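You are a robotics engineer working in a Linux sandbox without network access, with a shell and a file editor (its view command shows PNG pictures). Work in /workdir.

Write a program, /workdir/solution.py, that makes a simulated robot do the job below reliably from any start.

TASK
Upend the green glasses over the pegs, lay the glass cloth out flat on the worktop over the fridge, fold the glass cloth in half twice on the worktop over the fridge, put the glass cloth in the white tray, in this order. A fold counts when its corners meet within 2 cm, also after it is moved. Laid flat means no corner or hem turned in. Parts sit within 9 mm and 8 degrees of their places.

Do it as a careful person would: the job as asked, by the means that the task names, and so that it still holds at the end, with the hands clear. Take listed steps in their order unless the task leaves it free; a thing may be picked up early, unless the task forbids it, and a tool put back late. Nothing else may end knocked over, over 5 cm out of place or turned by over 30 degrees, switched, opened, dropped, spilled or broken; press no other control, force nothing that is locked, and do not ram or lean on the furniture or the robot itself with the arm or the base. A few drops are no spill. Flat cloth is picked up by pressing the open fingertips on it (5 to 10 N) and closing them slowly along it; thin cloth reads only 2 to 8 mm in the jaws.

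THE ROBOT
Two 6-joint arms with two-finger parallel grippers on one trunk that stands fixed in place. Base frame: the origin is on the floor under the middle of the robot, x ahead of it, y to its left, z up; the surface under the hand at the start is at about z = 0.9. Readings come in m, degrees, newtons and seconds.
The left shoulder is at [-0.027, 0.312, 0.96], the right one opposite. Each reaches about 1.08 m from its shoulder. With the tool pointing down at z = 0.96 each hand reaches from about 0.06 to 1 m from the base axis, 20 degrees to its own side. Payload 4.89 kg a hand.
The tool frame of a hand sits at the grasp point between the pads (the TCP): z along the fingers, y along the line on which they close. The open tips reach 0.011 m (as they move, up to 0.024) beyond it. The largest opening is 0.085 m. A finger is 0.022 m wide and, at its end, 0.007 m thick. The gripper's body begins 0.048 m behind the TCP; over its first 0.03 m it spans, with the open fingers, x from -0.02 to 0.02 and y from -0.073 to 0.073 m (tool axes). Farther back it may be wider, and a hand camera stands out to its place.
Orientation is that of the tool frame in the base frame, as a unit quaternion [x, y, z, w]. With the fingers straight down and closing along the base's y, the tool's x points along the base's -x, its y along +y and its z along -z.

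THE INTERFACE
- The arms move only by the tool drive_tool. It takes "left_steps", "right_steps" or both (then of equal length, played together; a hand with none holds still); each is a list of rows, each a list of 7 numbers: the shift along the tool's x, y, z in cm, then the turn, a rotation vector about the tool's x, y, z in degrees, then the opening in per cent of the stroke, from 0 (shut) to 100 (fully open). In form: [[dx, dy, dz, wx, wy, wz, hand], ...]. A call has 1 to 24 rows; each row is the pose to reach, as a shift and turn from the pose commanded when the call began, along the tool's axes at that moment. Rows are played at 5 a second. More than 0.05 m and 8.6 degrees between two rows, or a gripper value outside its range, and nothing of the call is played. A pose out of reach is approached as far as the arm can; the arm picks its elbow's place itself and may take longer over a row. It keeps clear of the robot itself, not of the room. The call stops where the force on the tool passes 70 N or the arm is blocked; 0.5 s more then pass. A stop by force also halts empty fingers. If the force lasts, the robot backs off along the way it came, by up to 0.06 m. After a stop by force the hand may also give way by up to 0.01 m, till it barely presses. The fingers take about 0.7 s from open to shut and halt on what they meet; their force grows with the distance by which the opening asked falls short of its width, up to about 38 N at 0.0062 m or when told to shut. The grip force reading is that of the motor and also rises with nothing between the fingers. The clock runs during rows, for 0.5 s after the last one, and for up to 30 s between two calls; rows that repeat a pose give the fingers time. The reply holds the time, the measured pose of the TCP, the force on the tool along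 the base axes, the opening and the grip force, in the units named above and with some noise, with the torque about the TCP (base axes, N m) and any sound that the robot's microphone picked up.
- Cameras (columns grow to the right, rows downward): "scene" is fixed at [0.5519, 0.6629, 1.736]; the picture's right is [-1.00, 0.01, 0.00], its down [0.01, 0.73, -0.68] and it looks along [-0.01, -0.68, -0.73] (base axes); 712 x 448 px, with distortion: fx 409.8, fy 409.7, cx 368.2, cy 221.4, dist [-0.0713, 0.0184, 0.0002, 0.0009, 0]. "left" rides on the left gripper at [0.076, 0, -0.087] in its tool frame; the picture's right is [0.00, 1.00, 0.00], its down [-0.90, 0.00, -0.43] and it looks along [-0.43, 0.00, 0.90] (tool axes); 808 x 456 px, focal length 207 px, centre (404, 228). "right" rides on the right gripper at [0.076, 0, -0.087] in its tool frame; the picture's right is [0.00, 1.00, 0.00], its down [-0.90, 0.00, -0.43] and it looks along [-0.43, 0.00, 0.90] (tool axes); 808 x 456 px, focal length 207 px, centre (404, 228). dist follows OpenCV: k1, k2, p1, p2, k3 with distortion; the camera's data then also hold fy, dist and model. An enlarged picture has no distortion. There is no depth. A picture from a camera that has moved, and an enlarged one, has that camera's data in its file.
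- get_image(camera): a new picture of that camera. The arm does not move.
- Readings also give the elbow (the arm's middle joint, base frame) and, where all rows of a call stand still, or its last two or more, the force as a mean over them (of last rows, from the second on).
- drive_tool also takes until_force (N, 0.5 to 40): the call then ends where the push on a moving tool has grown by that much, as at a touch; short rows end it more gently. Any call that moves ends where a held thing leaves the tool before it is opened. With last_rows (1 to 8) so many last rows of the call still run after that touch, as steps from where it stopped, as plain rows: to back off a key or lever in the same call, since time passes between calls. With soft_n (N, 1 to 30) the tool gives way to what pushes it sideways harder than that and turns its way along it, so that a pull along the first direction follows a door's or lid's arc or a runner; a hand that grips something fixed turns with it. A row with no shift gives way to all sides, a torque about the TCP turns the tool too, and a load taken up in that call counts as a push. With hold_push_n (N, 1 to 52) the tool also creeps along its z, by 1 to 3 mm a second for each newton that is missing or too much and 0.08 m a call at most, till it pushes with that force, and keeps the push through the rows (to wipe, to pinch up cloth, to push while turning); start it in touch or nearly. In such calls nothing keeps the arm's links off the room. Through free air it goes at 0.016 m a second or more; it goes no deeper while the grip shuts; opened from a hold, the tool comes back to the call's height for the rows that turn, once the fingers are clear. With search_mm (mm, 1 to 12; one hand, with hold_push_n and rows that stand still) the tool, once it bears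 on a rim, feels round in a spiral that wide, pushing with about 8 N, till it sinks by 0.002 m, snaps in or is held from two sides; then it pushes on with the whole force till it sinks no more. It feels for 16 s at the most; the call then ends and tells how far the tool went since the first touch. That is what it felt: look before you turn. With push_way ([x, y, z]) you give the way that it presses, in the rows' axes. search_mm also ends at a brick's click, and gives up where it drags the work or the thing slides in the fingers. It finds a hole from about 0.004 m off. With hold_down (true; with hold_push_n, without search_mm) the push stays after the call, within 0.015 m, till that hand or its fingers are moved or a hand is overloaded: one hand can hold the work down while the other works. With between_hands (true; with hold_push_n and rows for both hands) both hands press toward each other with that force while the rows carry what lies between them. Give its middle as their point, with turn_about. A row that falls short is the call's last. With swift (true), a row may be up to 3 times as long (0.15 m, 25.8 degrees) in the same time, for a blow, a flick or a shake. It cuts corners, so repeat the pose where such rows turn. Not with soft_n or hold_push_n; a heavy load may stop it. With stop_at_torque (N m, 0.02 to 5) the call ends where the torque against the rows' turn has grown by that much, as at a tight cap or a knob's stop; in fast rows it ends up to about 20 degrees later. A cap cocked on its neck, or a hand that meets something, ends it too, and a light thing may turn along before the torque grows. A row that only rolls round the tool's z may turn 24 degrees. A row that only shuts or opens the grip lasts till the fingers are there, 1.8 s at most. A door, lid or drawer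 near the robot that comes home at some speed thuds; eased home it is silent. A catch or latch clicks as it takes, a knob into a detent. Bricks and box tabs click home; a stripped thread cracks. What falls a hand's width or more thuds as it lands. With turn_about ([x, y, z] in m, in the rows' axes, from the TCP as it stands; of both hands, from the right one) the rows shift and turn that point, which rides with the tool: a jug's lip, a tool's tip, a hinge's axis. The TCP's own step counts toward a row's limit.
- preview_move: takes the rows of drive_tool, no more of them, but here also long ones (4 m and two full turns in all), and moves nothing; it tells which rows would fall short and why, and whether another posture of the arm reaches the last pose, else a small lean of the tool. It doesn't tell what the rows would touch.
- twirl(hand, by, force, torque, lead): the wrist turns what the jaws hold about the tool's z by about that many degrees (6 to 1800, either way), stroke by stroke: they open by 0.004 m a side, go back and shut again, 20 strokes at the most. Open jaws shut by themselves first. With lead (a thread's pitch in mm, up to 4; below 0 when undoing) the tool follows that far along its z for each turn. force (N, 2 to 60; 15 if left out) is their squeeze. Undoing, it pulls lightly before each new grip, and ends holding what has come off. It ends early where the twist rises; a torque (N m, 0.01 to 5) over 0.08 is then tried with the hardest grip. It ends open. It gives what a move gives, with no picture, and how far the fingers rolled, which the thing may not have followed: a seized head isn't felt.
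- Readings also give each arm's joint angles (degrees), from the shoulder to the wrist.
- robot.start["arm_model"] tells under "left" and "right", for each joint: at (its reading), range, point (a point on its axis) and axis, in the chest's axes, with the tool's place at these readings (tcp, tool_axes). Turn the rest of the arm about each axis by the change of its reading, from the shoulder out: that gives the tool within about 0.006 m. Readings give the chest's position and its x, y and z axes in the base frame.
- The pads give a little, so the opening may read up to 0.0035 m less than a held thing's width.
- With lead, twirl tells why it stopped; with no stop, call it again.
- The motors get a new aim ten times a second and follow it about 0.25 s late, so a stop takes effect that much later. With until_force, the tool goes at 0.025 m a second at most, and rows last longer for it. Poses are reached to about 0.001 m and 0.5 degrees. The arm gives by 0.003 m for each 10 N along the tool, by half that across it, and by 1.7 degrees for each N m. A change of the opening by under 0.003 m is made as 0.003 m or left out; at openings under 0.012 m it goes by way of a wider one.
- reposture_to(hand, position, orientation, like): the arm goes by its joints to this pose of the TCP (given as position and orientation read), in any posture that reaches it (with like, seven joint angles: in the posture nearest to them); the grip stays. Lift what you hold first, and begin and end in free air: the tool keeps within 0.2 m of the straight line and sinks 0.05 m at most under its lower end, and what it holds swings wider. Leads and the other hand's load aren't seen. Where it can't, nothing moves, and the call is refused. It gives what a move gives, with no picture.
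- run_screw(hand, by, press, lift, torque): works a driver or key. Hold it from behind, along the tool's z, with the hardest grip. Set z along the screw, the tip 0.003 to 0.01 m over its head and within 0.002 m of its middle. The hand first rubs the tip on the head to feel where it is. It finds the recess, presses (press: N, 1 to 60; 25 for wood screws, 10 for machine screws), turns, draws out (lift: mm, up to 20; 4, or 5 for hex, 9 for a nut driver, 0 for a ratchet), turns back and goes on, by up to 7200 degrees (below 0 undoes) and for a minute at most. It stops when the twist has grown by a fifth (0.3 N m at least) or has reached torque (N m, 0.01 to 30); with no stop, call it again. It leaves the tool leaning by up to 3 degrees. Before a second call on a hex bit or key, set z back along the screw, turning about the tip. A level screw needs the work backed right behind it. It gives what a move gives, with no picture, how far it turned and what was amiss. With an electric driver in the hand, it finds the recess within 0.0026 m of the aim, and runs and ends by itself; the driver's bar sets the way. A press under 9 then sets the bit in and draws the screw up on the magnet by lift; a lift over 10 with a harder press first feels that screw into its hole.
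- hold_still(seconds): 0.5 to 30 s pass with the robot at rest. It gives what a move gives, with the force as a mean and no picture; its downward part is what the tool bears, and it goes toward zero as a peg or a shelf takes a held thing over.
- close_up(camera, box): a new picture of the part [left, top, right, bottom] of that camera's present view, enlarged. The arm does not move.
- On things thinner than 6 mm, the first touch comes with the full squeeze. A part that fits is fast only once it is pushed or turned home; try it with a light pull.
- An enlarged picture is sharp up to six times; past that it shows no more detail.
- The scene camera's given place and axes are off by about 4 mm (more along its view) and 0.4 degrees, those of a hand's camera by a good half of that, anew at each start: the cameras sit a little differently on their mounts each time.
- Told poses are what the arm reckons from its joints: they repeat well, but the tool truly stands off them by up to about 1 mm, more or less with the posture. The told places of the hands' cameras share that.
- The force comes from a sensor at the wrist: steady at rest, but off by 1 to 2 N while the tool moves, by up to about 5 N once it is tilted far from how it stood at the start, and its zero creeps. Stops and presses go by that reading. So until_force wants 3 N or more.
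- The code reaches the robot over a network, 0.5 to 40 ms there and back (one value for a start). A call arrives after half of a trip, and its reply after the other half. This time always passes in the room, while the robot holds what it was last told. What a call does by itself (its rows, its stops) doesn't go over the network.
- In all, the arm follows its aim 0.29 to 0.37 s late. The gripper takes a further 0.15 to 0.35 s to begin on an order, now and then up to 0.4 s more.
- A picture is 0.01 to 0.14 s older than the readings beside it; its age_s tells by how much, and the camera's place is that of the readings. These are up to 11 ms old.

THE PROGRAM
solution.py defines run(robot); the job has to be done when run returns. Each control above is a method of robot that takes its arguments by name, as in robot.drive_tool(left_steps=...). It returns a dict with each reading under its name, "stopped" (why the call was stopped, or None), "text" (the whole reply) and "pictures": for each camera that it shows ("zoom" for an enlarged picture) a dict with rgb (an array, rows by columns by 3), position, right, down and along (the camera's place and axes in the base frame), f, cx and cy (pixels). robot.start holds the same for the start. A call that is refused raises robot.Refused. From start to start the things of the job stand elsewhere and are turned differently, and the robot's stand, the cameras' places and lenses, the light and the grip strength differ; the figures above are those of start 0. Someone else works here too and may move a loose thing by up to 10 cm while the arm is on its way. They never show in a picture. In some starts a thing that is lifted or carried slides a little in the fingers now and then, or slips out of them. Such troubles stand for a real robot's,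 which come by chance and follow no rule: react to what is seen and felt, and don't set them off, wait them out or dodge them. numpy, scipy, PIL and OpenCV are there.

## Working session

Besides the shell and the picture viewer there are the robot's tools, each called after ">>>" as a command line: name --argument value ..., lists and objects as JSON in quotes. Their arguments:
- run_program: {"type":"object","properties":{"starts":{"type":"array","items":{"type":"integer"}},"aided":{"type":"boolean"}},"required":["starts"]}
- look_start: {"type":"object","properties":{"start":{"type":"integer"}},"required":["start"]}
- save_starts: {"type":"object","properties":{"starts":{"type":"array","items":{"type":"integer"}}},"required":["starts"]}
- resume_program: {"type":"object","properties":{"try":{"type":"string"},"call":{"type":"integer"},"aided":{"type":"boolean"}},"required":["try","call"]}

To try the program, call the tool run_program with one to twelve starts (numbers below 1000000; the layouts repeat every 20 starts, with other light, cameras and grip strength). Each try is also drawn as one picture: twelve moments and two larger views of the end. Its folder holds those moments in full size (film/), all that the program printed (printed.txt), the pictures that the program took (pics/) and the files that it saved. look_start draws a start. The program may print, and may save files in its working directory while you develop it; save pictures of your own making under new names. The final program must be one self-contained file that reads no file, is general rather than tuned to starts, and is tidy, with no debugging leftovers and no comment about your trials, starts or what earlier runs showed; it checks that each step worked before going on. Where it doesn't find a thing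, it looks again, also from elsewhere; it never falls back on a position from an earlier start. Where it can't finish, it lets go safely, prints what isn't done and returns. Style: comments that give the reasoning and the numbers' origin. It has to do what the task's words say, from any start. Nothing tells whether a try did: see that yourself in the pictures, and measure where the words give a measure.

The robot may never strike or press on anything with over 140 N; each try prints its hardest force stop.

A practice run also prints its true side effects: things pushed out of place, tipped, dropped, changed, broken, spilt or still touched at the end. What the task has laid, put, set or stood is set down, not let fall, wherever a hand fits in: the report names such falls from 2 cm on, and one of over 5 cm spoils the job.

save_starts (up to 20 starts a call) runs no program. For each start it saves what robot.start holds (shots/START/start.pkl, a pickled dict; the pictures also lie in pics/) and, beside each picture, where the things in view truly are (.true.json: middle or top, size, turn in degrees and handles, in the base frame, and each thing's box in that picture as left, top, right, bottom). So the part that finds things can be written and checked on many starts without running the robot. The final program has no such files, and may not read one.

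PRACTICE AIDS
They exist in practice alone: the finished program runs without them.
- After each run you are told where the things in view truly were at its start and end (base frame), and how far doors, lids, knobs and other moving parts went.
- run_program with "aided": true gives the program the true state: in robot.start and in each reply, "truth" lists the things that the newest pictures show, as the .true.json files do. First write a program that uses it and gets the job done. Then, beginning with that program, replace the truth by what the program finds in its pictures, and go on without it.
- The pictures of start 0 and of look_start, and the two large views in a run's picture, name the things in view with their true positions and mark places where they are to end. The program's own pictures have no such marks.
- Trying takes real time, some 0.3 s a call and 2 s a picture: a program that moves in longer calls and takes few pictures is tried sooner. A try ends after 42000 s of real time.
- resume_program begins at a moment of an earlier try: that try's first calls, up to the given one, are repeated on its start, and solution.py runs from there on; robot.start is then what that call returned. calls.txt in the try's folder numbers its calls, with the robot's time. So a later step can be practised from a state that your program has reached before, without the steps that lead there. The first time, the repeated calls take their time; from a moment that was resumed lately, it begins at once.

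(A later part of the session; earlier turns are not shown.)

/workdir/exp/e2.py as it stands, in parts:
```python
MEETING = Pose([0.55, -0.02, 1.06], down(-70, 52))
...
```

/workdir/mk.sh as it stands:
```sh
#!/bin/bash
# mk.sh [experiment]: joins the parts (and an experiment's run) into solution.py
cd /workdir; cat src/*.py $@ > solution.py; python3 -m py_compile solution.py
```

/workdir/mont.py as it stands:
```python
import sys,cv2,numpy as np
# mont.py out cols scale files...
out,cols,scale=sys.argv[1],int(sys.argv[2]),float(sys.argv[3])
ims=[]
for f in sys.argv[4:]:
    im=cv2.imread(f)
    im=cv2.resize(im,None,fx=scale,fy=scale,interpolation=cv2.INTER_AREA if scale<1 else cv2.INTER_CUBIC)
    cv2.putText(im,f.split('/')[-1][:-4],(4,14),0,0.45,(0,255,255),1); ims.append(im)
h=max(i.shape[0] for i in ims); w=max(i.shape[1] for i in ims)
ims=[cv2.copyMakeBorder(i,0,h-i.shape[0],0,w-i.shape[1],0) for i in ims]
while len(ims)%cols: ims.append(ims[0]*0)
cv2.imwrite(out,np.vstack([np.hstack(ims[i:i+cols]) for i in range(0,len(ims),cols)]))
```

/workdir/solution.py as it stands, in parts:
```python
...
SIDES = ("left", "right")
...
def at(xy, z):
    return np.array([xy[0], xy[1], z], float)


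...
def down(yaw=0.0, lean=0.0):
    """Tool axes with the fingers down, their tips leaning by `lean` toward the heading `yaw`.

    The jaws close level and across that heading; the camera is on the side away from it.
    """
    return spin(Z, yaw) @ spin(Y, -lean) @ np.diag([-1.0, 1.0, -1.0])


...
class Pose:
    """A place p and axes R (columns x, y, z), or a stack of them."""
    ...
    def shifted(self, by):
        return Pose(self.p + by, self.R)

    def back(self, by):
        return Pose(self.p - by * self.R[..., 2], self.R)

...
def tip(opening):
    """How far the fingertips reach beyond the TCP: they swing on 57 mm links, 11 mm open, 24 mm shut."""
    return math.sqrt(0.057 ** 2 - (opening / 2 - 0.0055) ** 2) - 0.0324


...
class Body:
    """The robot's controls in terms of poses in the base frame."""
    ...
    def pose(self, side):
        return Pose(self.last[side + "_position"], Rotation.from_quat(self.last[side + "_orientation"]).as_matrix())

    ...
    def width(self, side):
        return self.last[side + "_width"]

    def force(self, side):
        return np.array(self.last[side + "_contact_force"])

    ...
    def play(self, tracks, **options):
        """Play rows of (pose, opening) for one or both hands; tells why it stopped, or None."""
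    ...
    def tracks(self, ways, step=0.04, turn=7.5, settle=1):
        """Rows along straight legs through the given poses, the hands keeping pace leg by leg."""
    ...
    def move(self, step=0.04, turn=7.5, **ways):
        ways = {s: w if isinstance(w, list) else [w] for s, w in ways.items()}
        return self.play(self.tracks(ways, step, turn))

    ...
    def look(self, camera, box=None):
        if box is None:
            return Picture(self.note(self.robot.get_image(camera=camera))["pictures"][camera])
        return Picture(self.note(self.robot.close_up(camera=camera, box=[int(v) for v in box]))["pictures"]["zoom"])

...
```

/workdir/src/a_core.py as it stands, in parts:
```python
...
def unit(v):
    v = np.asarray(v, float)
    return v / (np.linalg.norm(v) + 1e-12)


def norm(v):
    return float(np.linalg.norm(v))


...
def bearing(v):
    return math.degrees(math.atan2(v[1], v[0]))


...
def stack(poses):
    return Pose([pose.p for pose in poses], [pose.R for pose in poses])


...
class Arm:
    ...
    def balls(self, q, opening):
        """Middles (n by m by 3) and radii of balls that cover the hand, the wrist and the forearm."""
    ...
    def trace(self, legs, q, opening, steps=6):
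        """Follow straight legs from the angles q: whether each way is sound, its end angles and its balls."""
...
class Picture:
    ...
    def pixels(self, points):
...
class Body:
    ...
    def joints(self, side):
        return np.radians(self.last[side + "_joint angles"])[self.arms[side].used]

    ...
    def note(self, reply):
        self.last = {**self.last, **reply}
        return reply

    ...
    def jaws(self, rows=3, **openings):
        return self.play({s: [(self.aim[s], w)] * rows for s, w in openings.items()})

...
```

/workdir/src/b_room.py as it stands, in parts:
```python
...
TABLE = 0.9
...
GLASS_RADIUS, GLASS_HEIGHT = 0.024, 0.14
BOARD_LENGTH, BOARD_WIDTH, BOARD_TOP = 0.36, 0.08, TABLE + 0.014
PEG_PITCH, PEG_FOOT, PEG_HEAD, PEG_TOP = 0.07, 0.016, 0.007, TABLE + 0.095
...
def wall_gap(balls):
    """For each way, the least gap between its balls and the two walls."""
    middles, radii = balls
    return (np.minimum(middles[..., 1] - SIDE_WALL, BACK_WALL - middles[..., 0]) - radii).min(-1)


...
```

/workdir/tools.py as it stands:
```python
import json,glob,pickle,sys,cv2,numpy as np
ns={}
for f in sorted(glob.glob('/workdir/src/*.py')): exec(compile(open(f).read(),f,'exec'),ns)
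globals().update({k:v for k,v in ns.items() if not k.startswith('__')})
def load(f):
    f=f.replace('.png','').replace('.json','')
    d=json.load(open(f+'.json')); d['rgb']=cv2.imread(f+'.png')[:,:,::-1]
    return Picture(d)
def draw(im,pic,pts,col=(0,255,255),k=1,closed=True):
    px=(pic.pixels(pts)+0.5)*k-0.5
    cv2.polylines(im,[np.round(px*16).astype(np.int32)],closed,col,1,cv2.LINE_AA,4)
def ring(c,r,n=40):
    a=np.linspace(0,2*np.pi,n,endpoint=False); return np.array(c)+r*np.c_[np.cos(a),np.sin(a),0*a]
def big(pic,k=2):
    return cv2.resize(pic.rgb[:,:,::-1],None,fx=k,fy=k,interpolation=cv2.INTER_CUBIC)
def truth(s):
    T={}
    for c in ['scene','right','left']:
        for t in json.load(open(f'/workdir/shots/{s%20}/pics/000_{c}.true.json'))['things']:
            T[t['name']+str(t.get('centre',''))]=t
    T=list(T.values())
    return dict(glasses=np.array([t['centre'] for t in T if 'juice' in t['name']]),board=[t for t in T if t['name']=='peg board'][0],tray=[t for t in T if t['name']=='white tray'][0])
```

```bash
cd /workdir
sed -i 's/BOARD_TOP = 0.36, 0.08, TABLE + 0.014/BOARD_TOP = 0.36, 0.08, TABLE + 0.016/' src/b_room.py
cat > exp/pre.py <<'EOF'
import pickle, time, os
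np.set_printoptions(precision=3, suppress=True, linewidth=200)
def resumed(robot):
    if 'arm_model' not in robot.start:
        s=pickle.load(open('/workdir/shots/0/start.pkl','rb'))
        r=robot.hold_still(seconds=0.5)
        robot.start={**s,**r}
    return Body(robot)
def log(b,n,st=None):
    print(f"{b.last['time']:.1f} {n} {(st or '')[:50]}",*[f"{s[0].upper()} p={b.pose(s).p} w={b.width(s)} F={b.force(s)} g={b.last[s+'_gripper_force']}" for s in SIDES])
def cloth_truth(b):
    T=b.last.get('truth',[]); T=T['things'] if isinstance(T,dict) else T
    for t in T:
        if t['name']=='glass cloth':
            print('   truth',{k:v for k,v in t.items() if k not in('name','box','corners')}); return np.array(t['own_corners'])
def pinch(b,side,xy,R,w=0.04,push=7,n=10,z=TABLE):
    b.opening[side]=w
    top=Pose(at(xy,z)-R[:,2]*tip(w)+0.012*Z,R)
    log(b,'above',b.move(**{side:[top.shifted(0.06*Z),top]}))
    log(b,'touch',b.play(b.tracks({side:[top.shifted(-0.022*Z)]},0.002),until_force=4))
    a=b.aim[side]
    rows=[(a,w)]*2+[(a.back(tip(w*(1-i/n))-tip(w)),w*(1-i/n)) for i in range(1,n+1)]
    log(b,'pinch',b.play({side:rows+rows[-1:]*2},hold_push_n=push))
EOF
cat > exp/e3.py <<'EOF'
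def run(robot):
    b=resumed(robot)
    b.move(left=[Pose([0.5,0.15,1.2],down(-45,20))],right=Pose([0.47,-0.28,1.12],down(0,0)))
    b.look('right',[202,20,606,248]); C=cloth_truth(b)
    pinch(b,'right',C[3,:2]+[0.015,-0.012],down(30,0))
    b.look('right'); cloth_truth(b)
    log(b,'lift',b.move(right=b.aim['right'].shifted(0.04*Z),step=0.015))
    b.look('right'); cloth_truth(b)
    pinch(b,'left',C[2,:2]+[-0.015,-0.01],down(-45,0))
    b.look('left'); cloth_truth(b)
    log(b,'lift',b.move(left=b.aim['left'].shifted(0.04*Z),step=0.015))
    b.look('left'); b.look('scene'); cloth_truth(b)
    log(b,'up',b.move(left=[Pose([0.62,-0.12,1.15],down(-45,0)),Pose([0.62,0.05,1.3],down(-45,0)),Pose([0.55,0.2,1.3],down(-45,0))],right=[Pose([0.36,-0.2,1.15],down(30,0)),Pose([0.42,-0.13,1.3],down(30,0)),Pose([0.55,-0.1,1.3],down(30,0))],step=0.03))
    b.look('scene'); cloth_truth(b); b.look('left'); b.look('right')
EOF
./mk.sh exp/pre.py exp/e3.py
```

```text
(no output)
```

>>> resume_program --try "runs/006_start0" --call 150 --aided true

```text
start 0: the program ran to its end; ended at 315 s after 19 calls; force stops 0; side effects: glass cloth is still touched; picture: runs/007_start0/film.png
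truly, at the start (base frame, m): peg board middle [0.861, -0.254, 0.947], turned -72.0 degrees; green juice glass middle [0.638, -0.128, 0.97], turned -93.0 degrees; green juice glass middle [0.671, -0.285, 0.97], turned -112.0 degrees; green juice glass middle [0.689, -0.37, 0.97], turned -83.0 degrees; green juice glass middle [0.68, -0.442, 0.97], turned -90.0 degrees; green juice glass middle [0.675, -0.522, 0.97], turned -99.0 degrees; glass cloth middle [0.473, -0.271, 0.916], its own corners [[0.364, -0.347, 0.901], [0.594, -0.361, 0.903], [0.588, -0.199, 0.901], [0.357, -0.215, 0.901]], 28% lying open; worktop over the fridge top [0.57, 0.06, 0.9], turned -90.0 degrees; cloth tray top [0.454, -0.483, 0.904], turned -1.0 degrees; white tray middle [0.454, -0.483, 0.915], turned -1.0 degrees
truly, at the end (base frame, m): peg board middle [0.86, -0.254, 0.947], turned -72.0 degrees; green juice glass middle [0.817, -0.118, 0.986], turned -147.0 degrees; green juice glass middle [0.838, -0.186, 0.986], turned -127.0 degrees; green juice glass middle [0.904, -0.384, 0.986], turned -27.0 degrees; green juice glass middle [0.883, -0.32, 0.986], turned 140.0 degrees; green juice glass middle [0.862, -0.252, 0.986], turned 161.0 degrees; glass cloth middle [0.554, 0.049, 1.185], its own corners [[0.536, -0.161, 1.095], [0.585, 0.192, 1.048], [0.589, 0.201, 1.275], [0.533, -0.11, 1.209]], 15% lying open; worktop over the fridge top [0.57, 0.06, 0.9], turned -90.0 degrees; cloth tray top [0.454, -0.483, 0.904], turned -1.0 degrees; small wine glass middle [0.62, 0.495, 0.976], turned -90.0 degrees
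truly, parts that move: kitchen scale tare button slides from 0 (shut) to 2 (open) mm: -0 at the start, -0 to -0 on the way, -0 at the end; fridge wall switch turns from 0 (shut) to 14 (open) degrees: -0 at the start, -0 to -0 on the way, -0 at the end
   truth {'centre': [0.473, -0.271, 0.916], 'top_z': 0.948, 'own_corners': [[0.364, -0.347, 0.901], [0.594, -0.361, 0.903], [0.588, -0.199, 0.901], [0.357, -0.215, 0.901]], 'lies_open': 0.28}
281.8 above  L p=[0.5  0.15 1.2 ] w=0.0737 F=[ 0.8  2.4 -0.2] g=0.1 R p=[ 0.373 -0.228  0.935] w=0.0402 F=[ 0.1 -0.2  0.6] g=0.1
283.7 touch stopped in row 7 (right hand): the force on the to L p=[0.5  0.15 1.2 ] w=0.0741 F=[ 0.6  2.1 -0.1] g=0.1 R p=[ 0.373 -0.228  0.926] w=0.0402 F=[0.3 0.5 2.2] g=0.1
292.9 pinch  L p=[0.5  0.15 1.2 ] w=0.0741 F=[ 1.1  2.2 -0.6] g=0.1 R p=[ 0.373 -0.228  0.927] w=0.0035 F=[-0.5  0.4  7.9] g=12.7
   truth {'centre': [0.471, -0.267, 0.915], 'top_z': 0.949, 'own_corners': [[0.353, -0.353, 0.901], [0.594, -0.361, 0.903], [0.588, -0.199, 0.901], [0.349, -0.204, 0.901]], 'lies_open': 0.31}
294.4 lift  L p=[0.5  0.15 1.2 ] w=0.0741 F=[ 1.   2.2 -0.3] g=0.0 R p=[ 0.373 -0.228  0.965] w=0.0035 F=[ 0.2 -0.1 -0.2] g=12.3
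   truth {'centre': [0.47, -0.267, 0.918], 'top_z': 0.964, 'own_corners': [[0.351, -0.353, 0.901], [0.594, -0.361, 0.903], [0.588, -0.199, 0.901], [0.344, -0.187, 0.903]], 'lies_open': 0.32}
297.9 above  L p=[ 0.573 -0.208  0.934] w=0.0402 F=[0.6 1.7 0.6] g=0.0 R p=[ 0.373 -0.228  0.965] w=0.0035 F=[ 0.2  0.5 -0.1] g=12.7
299.9 touch stopped in row 7 (left hand): the force on the too L p=[ 0.572 -0.208  0.926] w=0.0402 F=[-0.1  0.7  0.9] g=0.2 R p=[ 0.373 -0.228  0.965] w=0.0035 F=[ 0.1  0.2 -0.1] g=12.6
308.3 pinch  L p=[ 0.573 -0.208  0.926] w=0.0031 F=[ 0.6 -0.5  7. ] g=13.1 R p=[ 0.373 -0.228  0.965] w=0.0035 F=[ 0.1  0.1 -0.1] g=12.9
   truth {'centre': [0.473, -0.264, 0.916], 'top_z': 0.964, 'own_corners': [[0.351, -0.353, 0.901], [0.594, -0.367, 0.903], [0.604, -0.201, 0.902], [0.341, -0.193, 0.902]], 'lies_open': 0.35}
309.8 lift  L p=[ 0.573 -0.208  0.962] w=0.0031 F=[ 0.8  0.7 -1.1] g=12.4 R p=[ 0.373 -0.228  0.965] w=0.0035 F=[0.  0.2 0. ] g=12.5
   truth {'centre': [0.473, -0.263, 0.919], 'top_z': 0.964, 'own_corners': [[0.351, -0.353, 0.901], [0.595, -0.368, 0.903], [0.615, -0.215, 0.941], [0.341, -0.193, 0.902]], 'lies_open': 0.35}
314.9 up  L p=[0.55  0.2   1.297] w=0.0031 F=[ 1.3  0.4 -0.9] g=12.4 R p=[ 0.549 -0.1    1.297] w=0.0035 F=[-0.2  0.6 -0.1] g=12.6
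   truth {'centre': [0.555, 0.049, 1.185], 'top_z': 1.294, 'own_corners': [[0.548, -0.161, 1.095], [0.591, 0.186, 1.048], [0.59, 0.201, 1.275], [0.534, -0.111, 1.209]], 'lies_open': 0.15}
```

```bash
cd /workdir; python3 mont.py v/a.png 2 0.9 $(ls runs/007_start0/pics/*.png | tail -9 | sed '1d;6d;8d')
```

```text
(no output)
```

View /workdir/v/a.png

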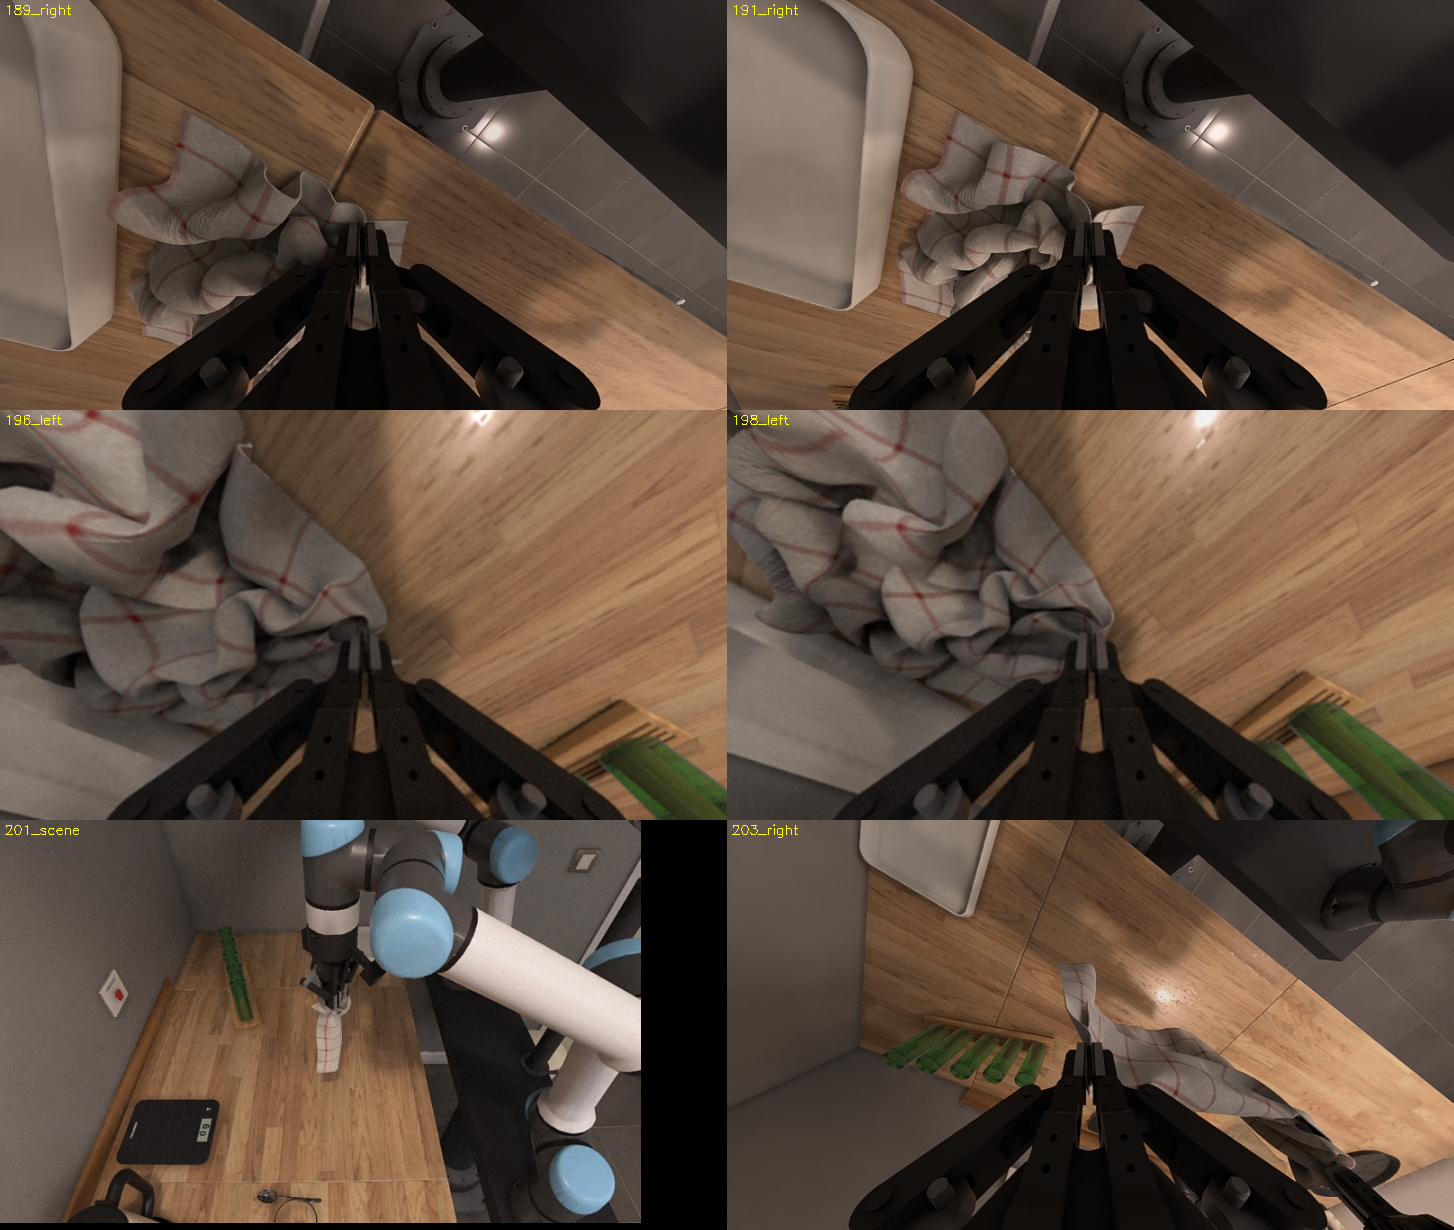

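```bash
cd /workdir; cat >> exp/pre.py <<'EOF'
def pinch2(b,G,w=0.036,push=7,z=TABLE,show=False):
    """G: side -> (xy,R)"""
    tops={}
    for s,(xy,R) in G.items():
        b.opening[s]=w
        tops[s]=Pose(at(xy,z)-R[:,2]*tip(w)+0.004*Z,R)
    log(b,'above',b.move(**{s:[t.shifted(0.08*Z),t.shifted(0.02*Z),t] for s,t in tops.items()}))
    ws=[w]*3+list(np.arange(w-0.004,0.012,-0.004))+[0,0]
    log(b,'pinch',b.play({s:[(t.back(tip(v)-tip(w)),v) for v in ws] for s,t in tops.items()},hold_push_n=push))
def survey(b,c=(0.53,0.09)):
    b.opening['left']=b.opening['right']=0.06
    b.move(left=Pose([0.45,0.38,1.2],down(0,0)),right=Pose([c[0]+0.04,c[1]-0.02,1.14],down(0,-12)))
    b.look('right',[152,0,656,284]); return cloth_truth(b)
def lift(b,h=0.08,step=0.02):
    return b.move(step=step,**{s:b.aim[s].shifted(h*Z) for s in SIDES})
def pair(mid,d,half,Rl,Rr):
    return dict(left=Pose(np.array(mid)+d*half,Rl),right=Pose(np.array(mid)-d*half,Rr))
def along(b,mids,half,Rl,Rr,step=0.025,d=Y):
    P=[pair(m,d,half,Rl,Rr) for m in mids]
    return b.move(step=step,**{s:[p[s] for p in P] for s in SIDES})
EOF
cat > exp/e3.py <<'EOF'
def run(robot):
    b=resumed(robot)
    b.move(left=[Pose([0.55,0.1,1.15],down(-45,0))],right=Pose([0.45,-0.28,1.12],down(0,0)))
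    b.look('right',[202,20,606,248]); C=cloth_truth(b)
    Rl,Rr=down(-45,0),down(30,0)
    pinch2(b,dict(right=(C[3,:2]+[0.012,-0.008],Rr),left=(C[2,:2]+[-0.012,-0.01],Rl)))
    log(b,'up',b.move(left=[Pose([0.6,-0.18,1.0],Rl),Pose([0.62,0.05,1.2],Rl),Pose([0.65,0.21,1.22],down())],right=[Pose([0.37,-0.22,1.0],Rr),Pose([0.44,-0.12,1.2],Rr),Pose([0.65,-0.03,1.22],down())],step=0.03))
    Rl=Rr=down()
    half=0.12
    for k in range(9):
        half+=0.01
        along(b,[(0.65,0.09,1.22)],half,Rl,Rr); b.note(robot.hold_still(seconds=0.5)); log(b,f'half {half:.2f}')
        if b.force('right')[1]-b.force('left')[1]>5: break
    half-=0.008
    b.look('scene'); cloth_truth(b)
    log(b,'lay',along(b,[(0.72,0.09,1.19),(0.48,0.09,0.97),(0.42,0.09,0.932)],half,Rl,Rr))
    b.look('scene'); cloth_truth(b)
    b.jaws(left=0.04,right=0.04); lift(b)
    C=survey(b)
    # second pass from the far corners
    far=C[np.argsort(-C[:,0])[:2]]; far=far[np.argsort(-far[:,1])]; d=unit(at(far[0]-far[1],0)); n=np.cross(Z,d)
    R=down(bearing(d)-90)
    pinch2(b,dict(left=(far[0]-0.022*d+0.012*n,R),right=(far[1]+0.022*d+0.012*n,R)))
    b.look('right'); cloth_truth(b)
    half=norm(b.pose('left').p-b.pose('right').p)/2
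    log(b,'up',along(b,[(0.62,0.09,1.05),(0.5,0.09,1.22)],half,Rl,Rr))
    for k in range(9):
        half+=0.005
        along(b,[(0.5,0.09,1.22)],half,Rl,Rr); b.note(robot.hold_still(seconds=0.5)); log(b,f'half {half:.3f}')
        if b.force('right')[1]-b.force('left')[1]>5: break
    half-=0.006
    b.look('scene'); cloth_truth(b)
    log(b,'lay',along(b,[(0.37,0.09,1.19),(0.61,0.09,0.97),(0.67,0.09,0.929)],half,Rl,Rr))
    b.look('right'); cloth_truth(b)
    b.jaws(left=0.04,right=0.04); lift(b)
    C=survey(b)
EOF
./mk.sh exp/pre.py exp/e3.py
```

```text
(no output)
```

>>> resume_program --try "runs/006_start0" --call 150 --aided true

```text
start 0: the program ran to its end; ended at 352 s after 37 calls; force stops 0; side effects: none; picture: runs/008_start0/film.png
truly, at the start (base frame, m): peg board middle [0.861, -0.254, 0.947], turned -72.0 degrees; green juice glass middle [0.638, -0.128, 0.97], turned -93.0 degrees; green juice glass middle [0.671, -0.285, 0.97], turned -112.0 degrees; green juice glass middle [0.689, -0.37, 0.97], turned -83.0 degrees; green juice glass middle [0.68, -0.442, 0.97], turned -90.0 degrees; green juice glass middle [0.675, -0.522, 0.97], turned -99.0 degrees; glass cloth middle [0.473, -0.271, 0.916], its own corners [[0.364, -0.347, 0.901], [0.594, -0.361, 0.903], [0.588, -0.199, 0.901], [0.357, -0.215, 0.901]], 28% lying open; worktop over the fridge top [0.57, 0.06, 0.9], turned -90.0 degrees; cloth tray top [0.454, -0.483, 0.904], turned -1.0 degrees; white tray middle [0.454, -0.483, 0.915], turned -1.0 degrees
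truly, at the end (base frame, m): peg board middle [0.86, -0.254, 0.947], turned -72.0 degrees; green juice glass middle [0.817, -0.118, 0.986], turned -147.0 degrees; green juice glass middle [0.838, -0.186, 0.986], turned -127.0 degrees; green juice glass middle [0.904, -0.384, 0.986], turned -27.0 degrees; green juice glass middle [0.883, -0.32, 0.986], turned 140.0 degrees; green juice glass middle [0.862, -0.252, 0.986], turned 161.0 degrees; glass cloth middle [0.584, 0.028, 0.908], its own corners [[0.537, -0.061, 0.901], [0.696, 0.235, 0.901], [0.406, 0.161, 0.911], [0.552, -0.079, 0.901]], 58% lying open; worktop over the fridge top [0.57, 0.06, 0.9], turned -90.0 degrees; cloth tray top [0.454, -0.483, 0.904], turned -1.0 degrees; small wine glass middle [0.62, 0.495, 0.976], turned -90.0 degrees; teaspoon middle [0.65, 0.415, 0.907], turned -4.0 degrees; dimpled highball glass middle [0.625, 0.61, 0.968], turned -70.0 degrees; kitchen scale tare button middle [0.864, 0.205, 0.919], slid to -0.0 (shut 0.0, open 0.002)
truly, parts that move: kitchen scale tare button slides from 0 (shut) to 2 (open) mm: -0 at the start, -0 to -0 on the way, -0 at the end; kettle switch turns from 0 (shut) to 14 (open) degrees: 0 at the start, 0 to 0 on the way, 0 at the end; fridge wall switch turns from 0 (shut) to 14 (open) degrees: -0 at the start, -0 to -0 on the way, -0 at the end; kettle lid turns from 0 (shut) to 82 (open) degrees: -0 at the start, -0 to -0 on the way, -0 at the end
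.16  L p=[0.652 0.248 1.218] w=0.0023 F=[ 0.8  0.  -0.3] g=38.0 R p=[ 0.651 -0.068  1.214] w=0.0031 F=[ 0.1  0.8 -0.1] g=37.5
306.4 half 0.17  L p=[0.653 0.258 1.218] w=0.0027 F=[ 0.9 -1.3 -0.5] g=37.9 R p=[ 0.65  -0.078  1.214] w=0.0031 F=[-0.1  2.8 -0.3] g=37.8
308.4 half 0.18  L p=[0.652 0.267 1.218] w=0.0031 F=[ 1.2 -5.2 -0.7] g=37.3 R p=[ 0.651 -0.086  1.213] w=0.0031 F=[-0.6  6.4 -0.2] g=37.8
   truth {'centre': [0.651, 0.084, 1.1], 'top_z': 1.213, 'own_corners': [[0.546, -0.081, 1.033], [0.663, 0.241, 0.919], [0.67, 0.267, 1.206], [0.645, -0.071, 1.12]], 'lies_open': 0.14}
313.5 lay  L p=[0.421 0.262 0.932] w=0.0027 F=[ 1.7 -2.6  4.6] g=37.6 R p=[ 0.42  -0.08   0.933] w=0.0031 F=[ 2.5  4.1 12.2] g=37.6
   truth {'centre': [0.495, 0.083, 0.907], 'top_z': 0.931, 'own_corners': [[0.493, -0.037, 0.901], [0.688, 0.226, 0.901], [0.438, 0.262, 0.919], [0.457, -0.076, 0.905]], 'lies_open': 0.63}
   truth {'centre': [0.493, 0.079, 0.907], 'top_z': 0.943, 'own_corners': [[0.493, -0.037, 0.901], [0.687, 0.224, 0.901], [0.392, 0.294, 0.919], [0.457, -0.074, 0.904]], 'lies_open': 0.66}
323.6 above  L p=[0.665 0.214 0.925] w=0.0359 F=[0.8 1.3 0.2] g=0.1 R p=[ 0.495 -0.011  0.925] w=0.0359 F=[0.7 0.5 7. ] g=0.3
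333.4 pinch  L p=[0.665 0.213 0.925] w=0.0023 F=[-0.5 -1.7  5.5] g=36.2 R p=[ 0.495 -0.011  0.927] w=0.0023 F=[2.7 3.  5.8] g=7.0
   truth {'centre': [0.498, 0.081, 0.906], 'top_z': 0.941, 'own_corners': [[0.503, -0.024, 0.9], [0.678, 0.212, 0.9], [0.407, 0.301, 0.917], [0.471, -0.065, 0.906]], 'lies_open': 0.62}
337.6 up  L p=[0.5   0.229 1.216] w=0.0023 F=[ 0.2 -1.6 -1.3] g=35.8 R p=[ 0.499 -0.05   1.218] w=0.0023 F=[-0.2  2.3 -0.2] g=7.4
339.7 half 0.145  L p=[0.501 0.233 1.216] w=0.0023 F=[ 1.  -4.  -1.1] g=36.1 R p=[ 0.499 -0.054  1.218] w=0.0023 F=[-0.1  6.   0.1] g=8.4
   truth {'centre': [0.489, 0.035, 1.109], 'top_z': 1.207, 'own_corners': [[0.542, -0.062, 1.033], [0.511, 0.235, 1.186], [0.453, 0.174, 0.955], [0.525, -0.085, 0.983]], 'lies_open': 0.22}
345.2 lay  L p=[0.67  0.23  0.927] w=0.0023 F=[-0.2 -2.6  1.9] g=36.4 R p=[ 0.67  -0.051  0.928] w=0.0023 F=[-0.7  3.4  3.4] g=7.9
   truth {'centre': [0.582, 0.031, 0.907], 'top_z': 0.935, 'own_corners': [[0.536, -0.057, 0.901], [0.677, 0.232, 0.9], [0.406, 0.161, 0.91], [0.55, -0.078, 0.901]], 'lies_open': 0.55}
   truth {'centre': [0.584, 0.028, 0.908], 'top_z': 0.939, 'own_corners': [[0.537, -0.061, 0.901], [0.696, 0.235, 0.901], [0.406, 0.161, 0.911], [0.552, -0.079, 0.901]], 'lies_open': 0.58}
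```

```bash
cd /workdir; head -6 runs/008_start0/printed.txt; ls runs/008_start0/pics/*.png | xargs -n1 basename | tr '\n' ' '; python3 mont.py v/a.png 2 0.9 $(ls runs/008_start0/pics/*.png | tail -8 | sed '2d;5d')
```

```text
   truth {'centre': [0.473, -0.271, 0.916], 'top_z': 0.948, 'own_corners': [[0.364, -0.347, 0.901], [0.594, -0.361, 0.903], [0.588, -0.199, 0.901], [0.357, -0.215, 0.901]], 'lies_open': 0.28}
283.3 above  L p=[ 0.576 -0.209  0.927] w=0.0359 F=[0.7 0.7 1.2] g=0.0 R p=[ 0.369 -0.225  0.927] w=0.0359 F=[-0.2  0.2  1.3] g=0.0
290.9 pinch  L p=[ 0.576 -0.209  0.927] w=0.0082 F=[0.3 0.  7.9] g=10.5 R p=[ 0.37  -0.225  0.935] w=0.0027 F=[ 0.  -1.   7.2] g=37.9
296.1 up  L p=[0.652 0.209 1.217] w=0.0023 F=[ 0.6  0.9 -1.1] g=38.0 R p=[ 0.651 -0.028  1.213] w=0.0027 F=[-0.4  0.1  0.1] g=38.2
298.2 half 0.13  L p=[0.652 0.218 1.217] w=0.0023 F=[ 0.1  0.8 -1. ] g=38.0 R p=[ 0.65  -0.038  1.214] w=0.0027 F=[ 0.2  0.7 -0.2] g=37.7
300.2 half 0.14  L p=[0.652 0.229 1.218] w=0.0023 F=[ 0.4  0.5 -1.1] g=37.6 R p=[ 0.651 -0.048  1.214] w=0.0027 F=[ 0.3  0.9 -0.1] g=38.6
185_zoom.png 203_scene.png 205_scene.png 209_zoom.png 213_right.png 217_scene.png 219_right.png 223_zoom.png 
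```

View /workdir/v/a.png

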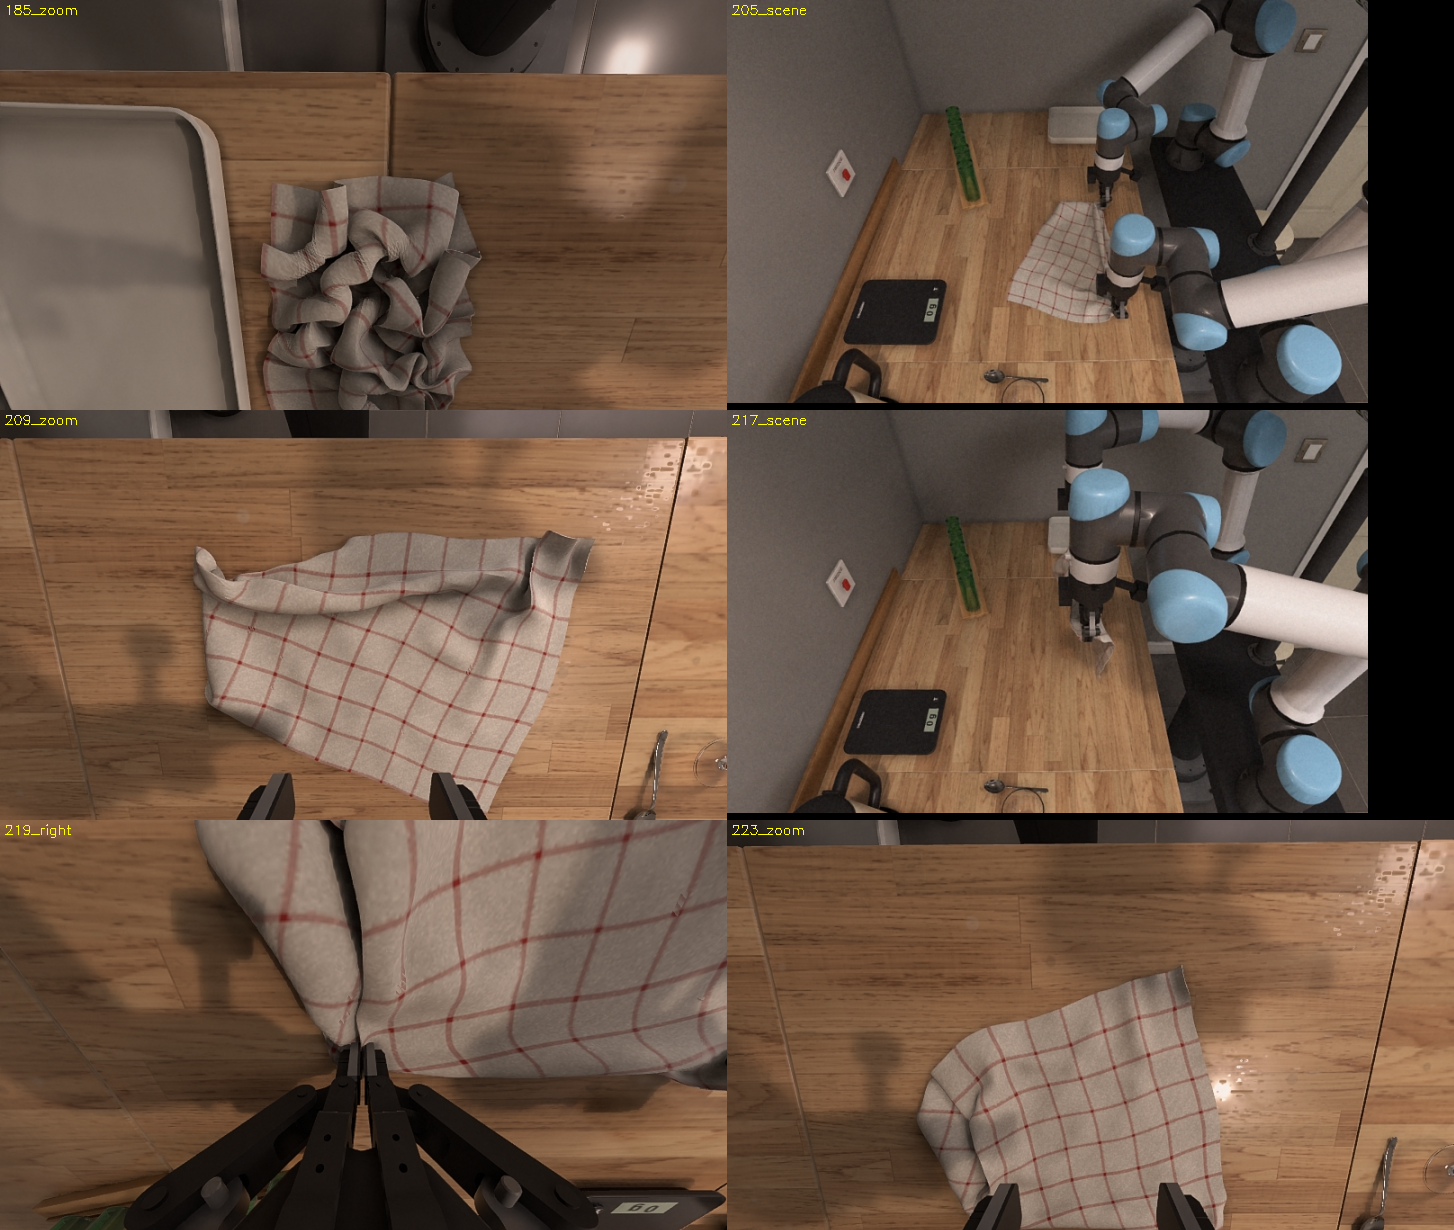

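```bash
cd /workdir; cat > t_c.py <<'EOF'
from tools import *
class R: pass
r=R(); r.start=pickle.load(open('shots/0/start.pkl','rb')); b=Body(r)
np.set_printoptions(precision=0,suppress=True,linewidth=200)
def sol(s,xy,yaw,lean):
    T=Pose(at(xy,0.925),down(yaw,lean))
    ok,q,_=b.arms[s].trace([stack([T.shifted(.2*Z)]),stack([T])],b.joints(s),0.04)
    return ok[0],q,b.arms[s].balls(q,0.04)
C1=(.389,-.336);C2=(.57,-.348)
for L,Rr in [((C1,-90,0),(C2,-90,0)),((C1,-90,0),(C2,90,0)),((C1,-90,15),(C2,-90,0)),((C1,-90,25),(C2,-90,0)),((C1,-90,25),(C2,90,0)),((C2,-90,25),(C1,-90,0)),((C2,-90,25),(C1,90,0)),((C2,-45,20),(C1,45,0)),((C1,-135,20),(C2,135,0)),((C1,0,0),(C2,0,-15))]:
    o1,q1,(m1,r1)=sol('left',*L); o2,q2,(m2,r2)=sol('right',*Rr)
    print(L,Rr,o1,o2,np.degrees(q1),np.degrees(q2),round((np.linalg.norm(m1[0][:,None]-m2[0][None],axis=2)-r1[:,None]-r2[None]).min(),3),round(wall_gap((m2,r2))[0],3))
EOF
python3 t_c.py
```

```text
((0.389, -0.336), -90, 0) ((0.57, -0.348), -90, 0) False True [[ 57.  50.  49.  99.  90. -33.]] [[ -7.   9. 114. 123.  90.  83.]] -0.02 0.078
((0.389, -0.336), -90, 0) ((0.57, -0.348), 90, 0) False True [[ 57.  50.  49.  99.  90. -33.]] [[ -7.   9. 114. 123.  90. -97.]] -0.02 0.078
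((0.389, -0.336), -90, 15) ((0.57, -0.348), -90, 0) True True [[ 55.  43.  67. 122.  81. -34.]] [[ -7.   9. 114. 123.  90.  83.]] 0.001 0.078
((0.389, -0.336), -90, 25) ((0.57, -0.348), -90, 0) True True [[ 53.  40.  76. 137.  75. -35.]] [[ -7.   9. 114. 123.  90.  83.]] 0.03 0.078
((0.389, -0.336), -90, 25) ((0.57, -0.348), 90, 0) True True [[ 53.  40.  76. 137.  75. -35.]] [[ -7.   9. 114. 123.  90. -97.]] 0.03 0.078
((0.57, -0.348), -90, 25) ((0.389, -0.336), -90, 0) False True [[ 43.  56.  47. 121.  72. -44.]] [[ -9. -17. 138. 120.  90.  81.]] 0.036 0.094
((0.57, -0.348), -90, 25) ((0.389, -0.336), 90, 0) False True [[ 43.  56.  47. 121.  72. -44.]] [[ -9. -17. 138. 120.  90. -99.]] 0.036 0.094
((0.57, -0.348), -45, 20) ((0.389, -0.336), 45, 0) False True [[ 48. 100. -46.  74.  91.   3.]] [[ -9. -17. 138. 120.  90. -54.]] 0.029 0.094
((0.389, -0.336), -135, 20) ((0.57, -0.348), 135, 0) True True [[ 51.  47.  59. 108.  70. -83.]] [[  -7.    9.  114.  123.   90. -142.]] -0.038 0.078
((0.389, -0.336), 0, 0) ((0.57, -0.348), 0, -15) False True [[57. 50. 49. 99. 90. 57.]] [[ -6.  16. 102. 103.  92.  -6.]] 0.035 0.076
```

```bash
cd /workdir; cat >> exp/pre.py <<'EOF'
def stretch(b,mid,half,Rl,Rr,d=Y,most=0.25):
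    along(b,[mid],half,Rl,Rr,d=d)
    P=pair(mid,d,most,Rl,Rr)
    log(b,'stretch',b.play(b.tracks({s:[P[s]] for s in SIDES},0.003),until_force=3))
    b.note(robot_.hold_still(seconds=0.5)); log(b,'rest')
    return norm(b.pose('left').p-b.pose('right').p)/2
def survey(b,c=(0.53,0.09)):
    b.opening['left']=b.opening['right']=0.085
    b.move(left=Pose([0.45,0.38,1.2],down(0,0)),right=Pose([c[0]+0.15,c[1]-0.02,1.17],down(0,-15)))
    b.look('right',[182,10,626,260]); return cloth_truth(b)
EOF
cat > exp/e3.py <<'EOF'
def run(robot):
    global robot_; robot_=robot
    b=resumed(robot)
    b.move(left=[Pose([0.5,0.1,1.15],down(0,0))],right=Pose([0.55,-0.28,1.12],down(0,0)))
    b.look('right',[202,20,606,248]); C=cloth_truth(b)
    Rl,Rr=down(90,0),down(90,0)
    b.move(left=Pose([0.39,-0.2,1.03],Rl),right=Pose([0.63,-0.3,1.17],down(45,0)))
    pinch2(b,dict(left=(C[0,:2]+[0.022,0.012],Rl)))
    b.look('left')
    log(b,'aside',b.move(left=[b.aim['left'].shifted([0,0.02,0.06]),b.aim['left'].shifted([0,0.11,0.1])],right=Pose([0.6,-0.32,1.1],Rr),step=0.02))
    b.look('right');C=cloth_truth(b)
    pinch2(b,dict(right=(C[1,:2]+[-0.024,0.012],Rr)))
    b.look('right')
    log(b,'up',b.move(left=[Pose([0.39,-0.15,1.1],Rl),Pose([0.45,0.08,1.27],down(45)),Pose([0.6,0.24,1.27],down())],right=[Pose([0.6,-0.33,1.1],Rr),Pose([0.62,-0.17,1.27],down(45)),Pose([0.6,-0.06,1.27],down())],step=0.03))
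    Rl=Rr=down()
    half=stretch(b,(0.6,0.09,1.27),0.16,Rl,Rr)-0.005
    b.look('scene'); cloth_truth(b)
    log(b,'lay',along(b,[(0.71,0.09,1.24),(0.45,0.09,0.97),(0.39,0.09,0.932)],half,Rl,Rr))
    b.look('left'); cloth_truth(b)
    b.jaws(left=0.04,right=0.04); lift(b)
    C=survey(b); b.look('scene')
EOF
./mk.sh exp/pre.py exp/e3.py
```

```text
(no output)
```

>>> resume_program --try "runs/006_start0" --call 150 --aided true

```text
start 0: the program ran to its end; ended at 323 s after 24 calls; force stops 0; side effects: none; picture: runs/009_start0/film.png
truly, at the start (base frame, m): peg board middle [0.861, -0.254, 0.947], turned -72.0 degrees; green juice glass middle [0.638, -0.128, 0.97], turned -93.0 degrees; green juice glass middle [0.671, -0.285, 0.97], turned -112.0 degrees; green juice glass middle [0.689, -0.37, 0.97], turned -83.0 degrees; green juice glass middle [0.68, -0.442, 0.97], turned -90.0 degrees; green juice glass middle [0.675, -0.522, 0.97], turned -99.0 degrees; glass cloth middle [0.473, -0.271, 0.916], its own corners [[0.364, -0.347, 0.901], [0.594, -0.361, 0.903], [0.588, -0.199, 0.901], [0.357, -0.215, 0.901]], 28% lying open; worktop over the fridge top [0.57, 0.06, 0.9], turned -90.0 degrees; cloth tray top [0.454, -0.483, 0.904], turned -1.0 degrees; white tray middle [0.454, -0.483, 0.915], turned -1.0 degrees
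truly, at the end (base frame, m): peg board middle [0.86, -0.254, 0.947], turned -72.0 degrees; green juice glass middle [0.817, -0.118, 0.986], turned -147.0 degrees; green juice glass middle [0.838, -0.186, 0.986], turned -127.0 degrees; green juice glass middle [0.904, -0.384, 0.986], turned -27.0 degrees; green juice glass middle [0.883, -0.32, 0.986], turned 140.0 degrees; green juice glass middle [0.862, -0.252, 0.986], turned 161.0 degrees; glass cloth middle [0.51, 0.096, 0.902], its own corners [[0.356, 0.294, 0.901], [0.381, -0.122, 0.901], [0.683, -0.103, 0.905], [0.624, 0.33, 0.901]], 95% lying open; worktop over the fridge top [0.57, 0.06, 0.9], turned -90.0 degrees; cloth tray top [0.454, -0.483, 0.904], turned -1.0 degrees; small wine glass middle [0.62, 0.495, 0.976], turned -90.0 degrees; kitchen scale tare button middle [0.864, 0.205, 0.919], slid to -0.0 (shut 0.0, open 0.002); teaspoon middle [0.65, 0.415, 0.907], turned -4.0 degrees; dimpled highball glass middle [0.625, 0.61, 0.968], turned -70.0 degrees; kitchen scale middle [0.95, 0.26, 0.909], turned -90.0 degrees; fridge wall switch middle [1.084, 0.0, 1.125], turned to -0.0 degrees (shut 0.0, open 14.0)
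truly, parts that move: kitchen scale tare button slides from 0 (shut) to 2 (open) mm: -0 at the start, -0 to -0 on the way, -0 at the end; fridge wall switch turns from 0 (shut) to 14 (open) degrees: -0 at the start, -0 to -0 on the way, -0 at the end
   truth {'centre': [0.473, -0.271, 0.916], 'top_z': 0.948, 'own_corners': [[0.364, -0.347, 0.901], [0.594, -0.361, 0.903], [0.588, -0.199, 0.901], [0.357, -0.215, 0.901]], 'lies_open': 0.28}
286.2 above  L p=[ 0.386 -0.335  0.927] w=0.0355 F=[0.9 1.4 0. ] g=0.1 R p=[ 0.631 -0.3    1.17 ] w=0.0601 F=[ 0.2  0.6 -0.1] g=0.0
290.6 pinch  L p=[ 0.387 -0.335  0.925] w=0.002 F=[0.1 0.2 6.6] g=34.5 R p=[ 0.631 -0.3    1.17 ] w=0.0601 F=[0.3 0.3 0.2] g=0.0
293.7 aside  L p=[ 0.386 -0.226  1.022] w=0.002 F=[ 1.   0.5 -0.6] g=34.8 R p=[ 0.601 -0.321  1.1  ] w=0.0601 F=[0.3 0.4 0.3] g=0.1
   truth {'centre': [0.469, -0.25, 0.928], 'top_z': 1.023, 'own_corners': [[0.376, -0.246, 0.997], [0.595, -0.36, 0.903], [0.589, -0.199, 0.901], [0.355, -0.216, 0.901]], 'lies_open': 0.27}
295.8 above  L p=[ 0.386 -0.226  1.021] w=0.002 F=[ 0.9  1.  -0.7] g=35.2 R p=[ 0.572 -0.349  0.927] w=0.0359 F=[-0.3  0.   0.8] g=0.0
299.8 pinch  L p=[ 0.386 -0.226  1.021] w=0.002 F=[ 1.2  0.6 -0.9] g=34.2 R p=[ 0.573 -0.349  0.926] w=0.0023 F=[0.3 0.4 7. ] g=30.6
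306.1 up  L p=[0.598 0.239 1.269] w=0.0016 F=[ 0.5  1.2 -1. ] g=33.9 R p=[ 0.601 -0.06   1.266] w=0.0023 F=[ 0.6  0.1 -0.1] g=29.5
310.3 stretch stopped in row 13 (left hand): the force on the to L p=[0.598 0.28  1.269] w=0.0016 F=[ 0.9 -1.6 -1.6] g=34.0 R p=[ 0.601 -0.102  1.266] w=0.0023 F=[ 0.2  2.6 -0.1] g=30.2
311.3 rest  L p=[0.598 0.28  1.269] w=0.0016 F=[ 1.  -1.7 -1.5] g=34.1 R p=[ 0.601 -0.102  1.266] w=0.0023 F=[ 0.4  2.6 -0.2] g=30.3
   truth {'centre': [0.627, 0.101, 1.143], 'top_z': 1.272, 'own_corners': [[0.574, 0.29, 1.244], [0.599, -0.109, 1.228], [0.638, -0.094, 0.972], [0.628, 0.331, 1.028]], 'lies_open': 0.19}
316.8 lay  L p=[0.389 0.279 0.932] w=0.0016 F=[ 0.6 -0.3 -0.4] g=34.4 R p=[ 0.389 -0.096  0.933] w=0.0023 F=[0.4 0.5 0.4] g=29.8
   truth {'centre': [0.512, 0.098, 0.904], 'top_z': 0.933, 'own_corners': [[0.366, 0.29, 0.909], [0.387, -0.109, 0.901], [0.684, -0.102, 0.905], [0.623, 0.331, 0.901]], 'lies_open': 0.92}
   truth {'centre': [0.51, 0.096, 0.902], 'top_z': 0.926, 'own_corners': [[0.356, 0.294, 0.901], [0.381, -0.122, 0.901], [0.683, -0.103, 0.905], [0.624, 0.33, 0.901]], 'lies_open': 0.95}
```

```bash
cd /workdir; cat >> tools.py <<'EOF'
def plan(pic,x0,x1,y0,y1,k=2000,z=0.901):
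    """rectified top view: image right=+y, down=+x"""
    yy,xx=np.meshgrid(np.arange(y0,y1,1/k),np.arange(x0,x1,1/k))
    m=pic.pixels(np.stack([xx,yy,0*xx+z],-1)).astype(np.float32)
    return cv2.remap(pic.rgb[:,:,::-1],m[...,0],m[...,1],cv2.INTER_CUBIC)
def pics(run,kind=''):
    return [f for f in sorted(glob.glob(f'/workdir/runs/{run:03d}_*/pics/*{kind}*.png'),key=lambda f:int(f.split('/')[-1].split('_')[0]))]
EOF
python3 -c "
from tools import *
a=plan(load(pics(9,'zoom')[-1]),.32,.72,-.16,.36)
f=pics(9); print([x[-14:] for x in f])
b=np.vstack([cv2.imread(x)[60:460,200:600] for x in (f[1],f[3])])[:800]
b=cv2.copyMakeBorder(b,0,a.shape[0]-b.shape[0],0,0,0)
cv2.imwrite('v/a.png',np.hstack([a,b]))"
```

```text
['s/185_zoom.png', 's/190_left.png', '/192_right.png', '/195_right.png', '/202_scene.png', 's/204_left.png', 's/208_zoom.png', '/209_scene.png']
```

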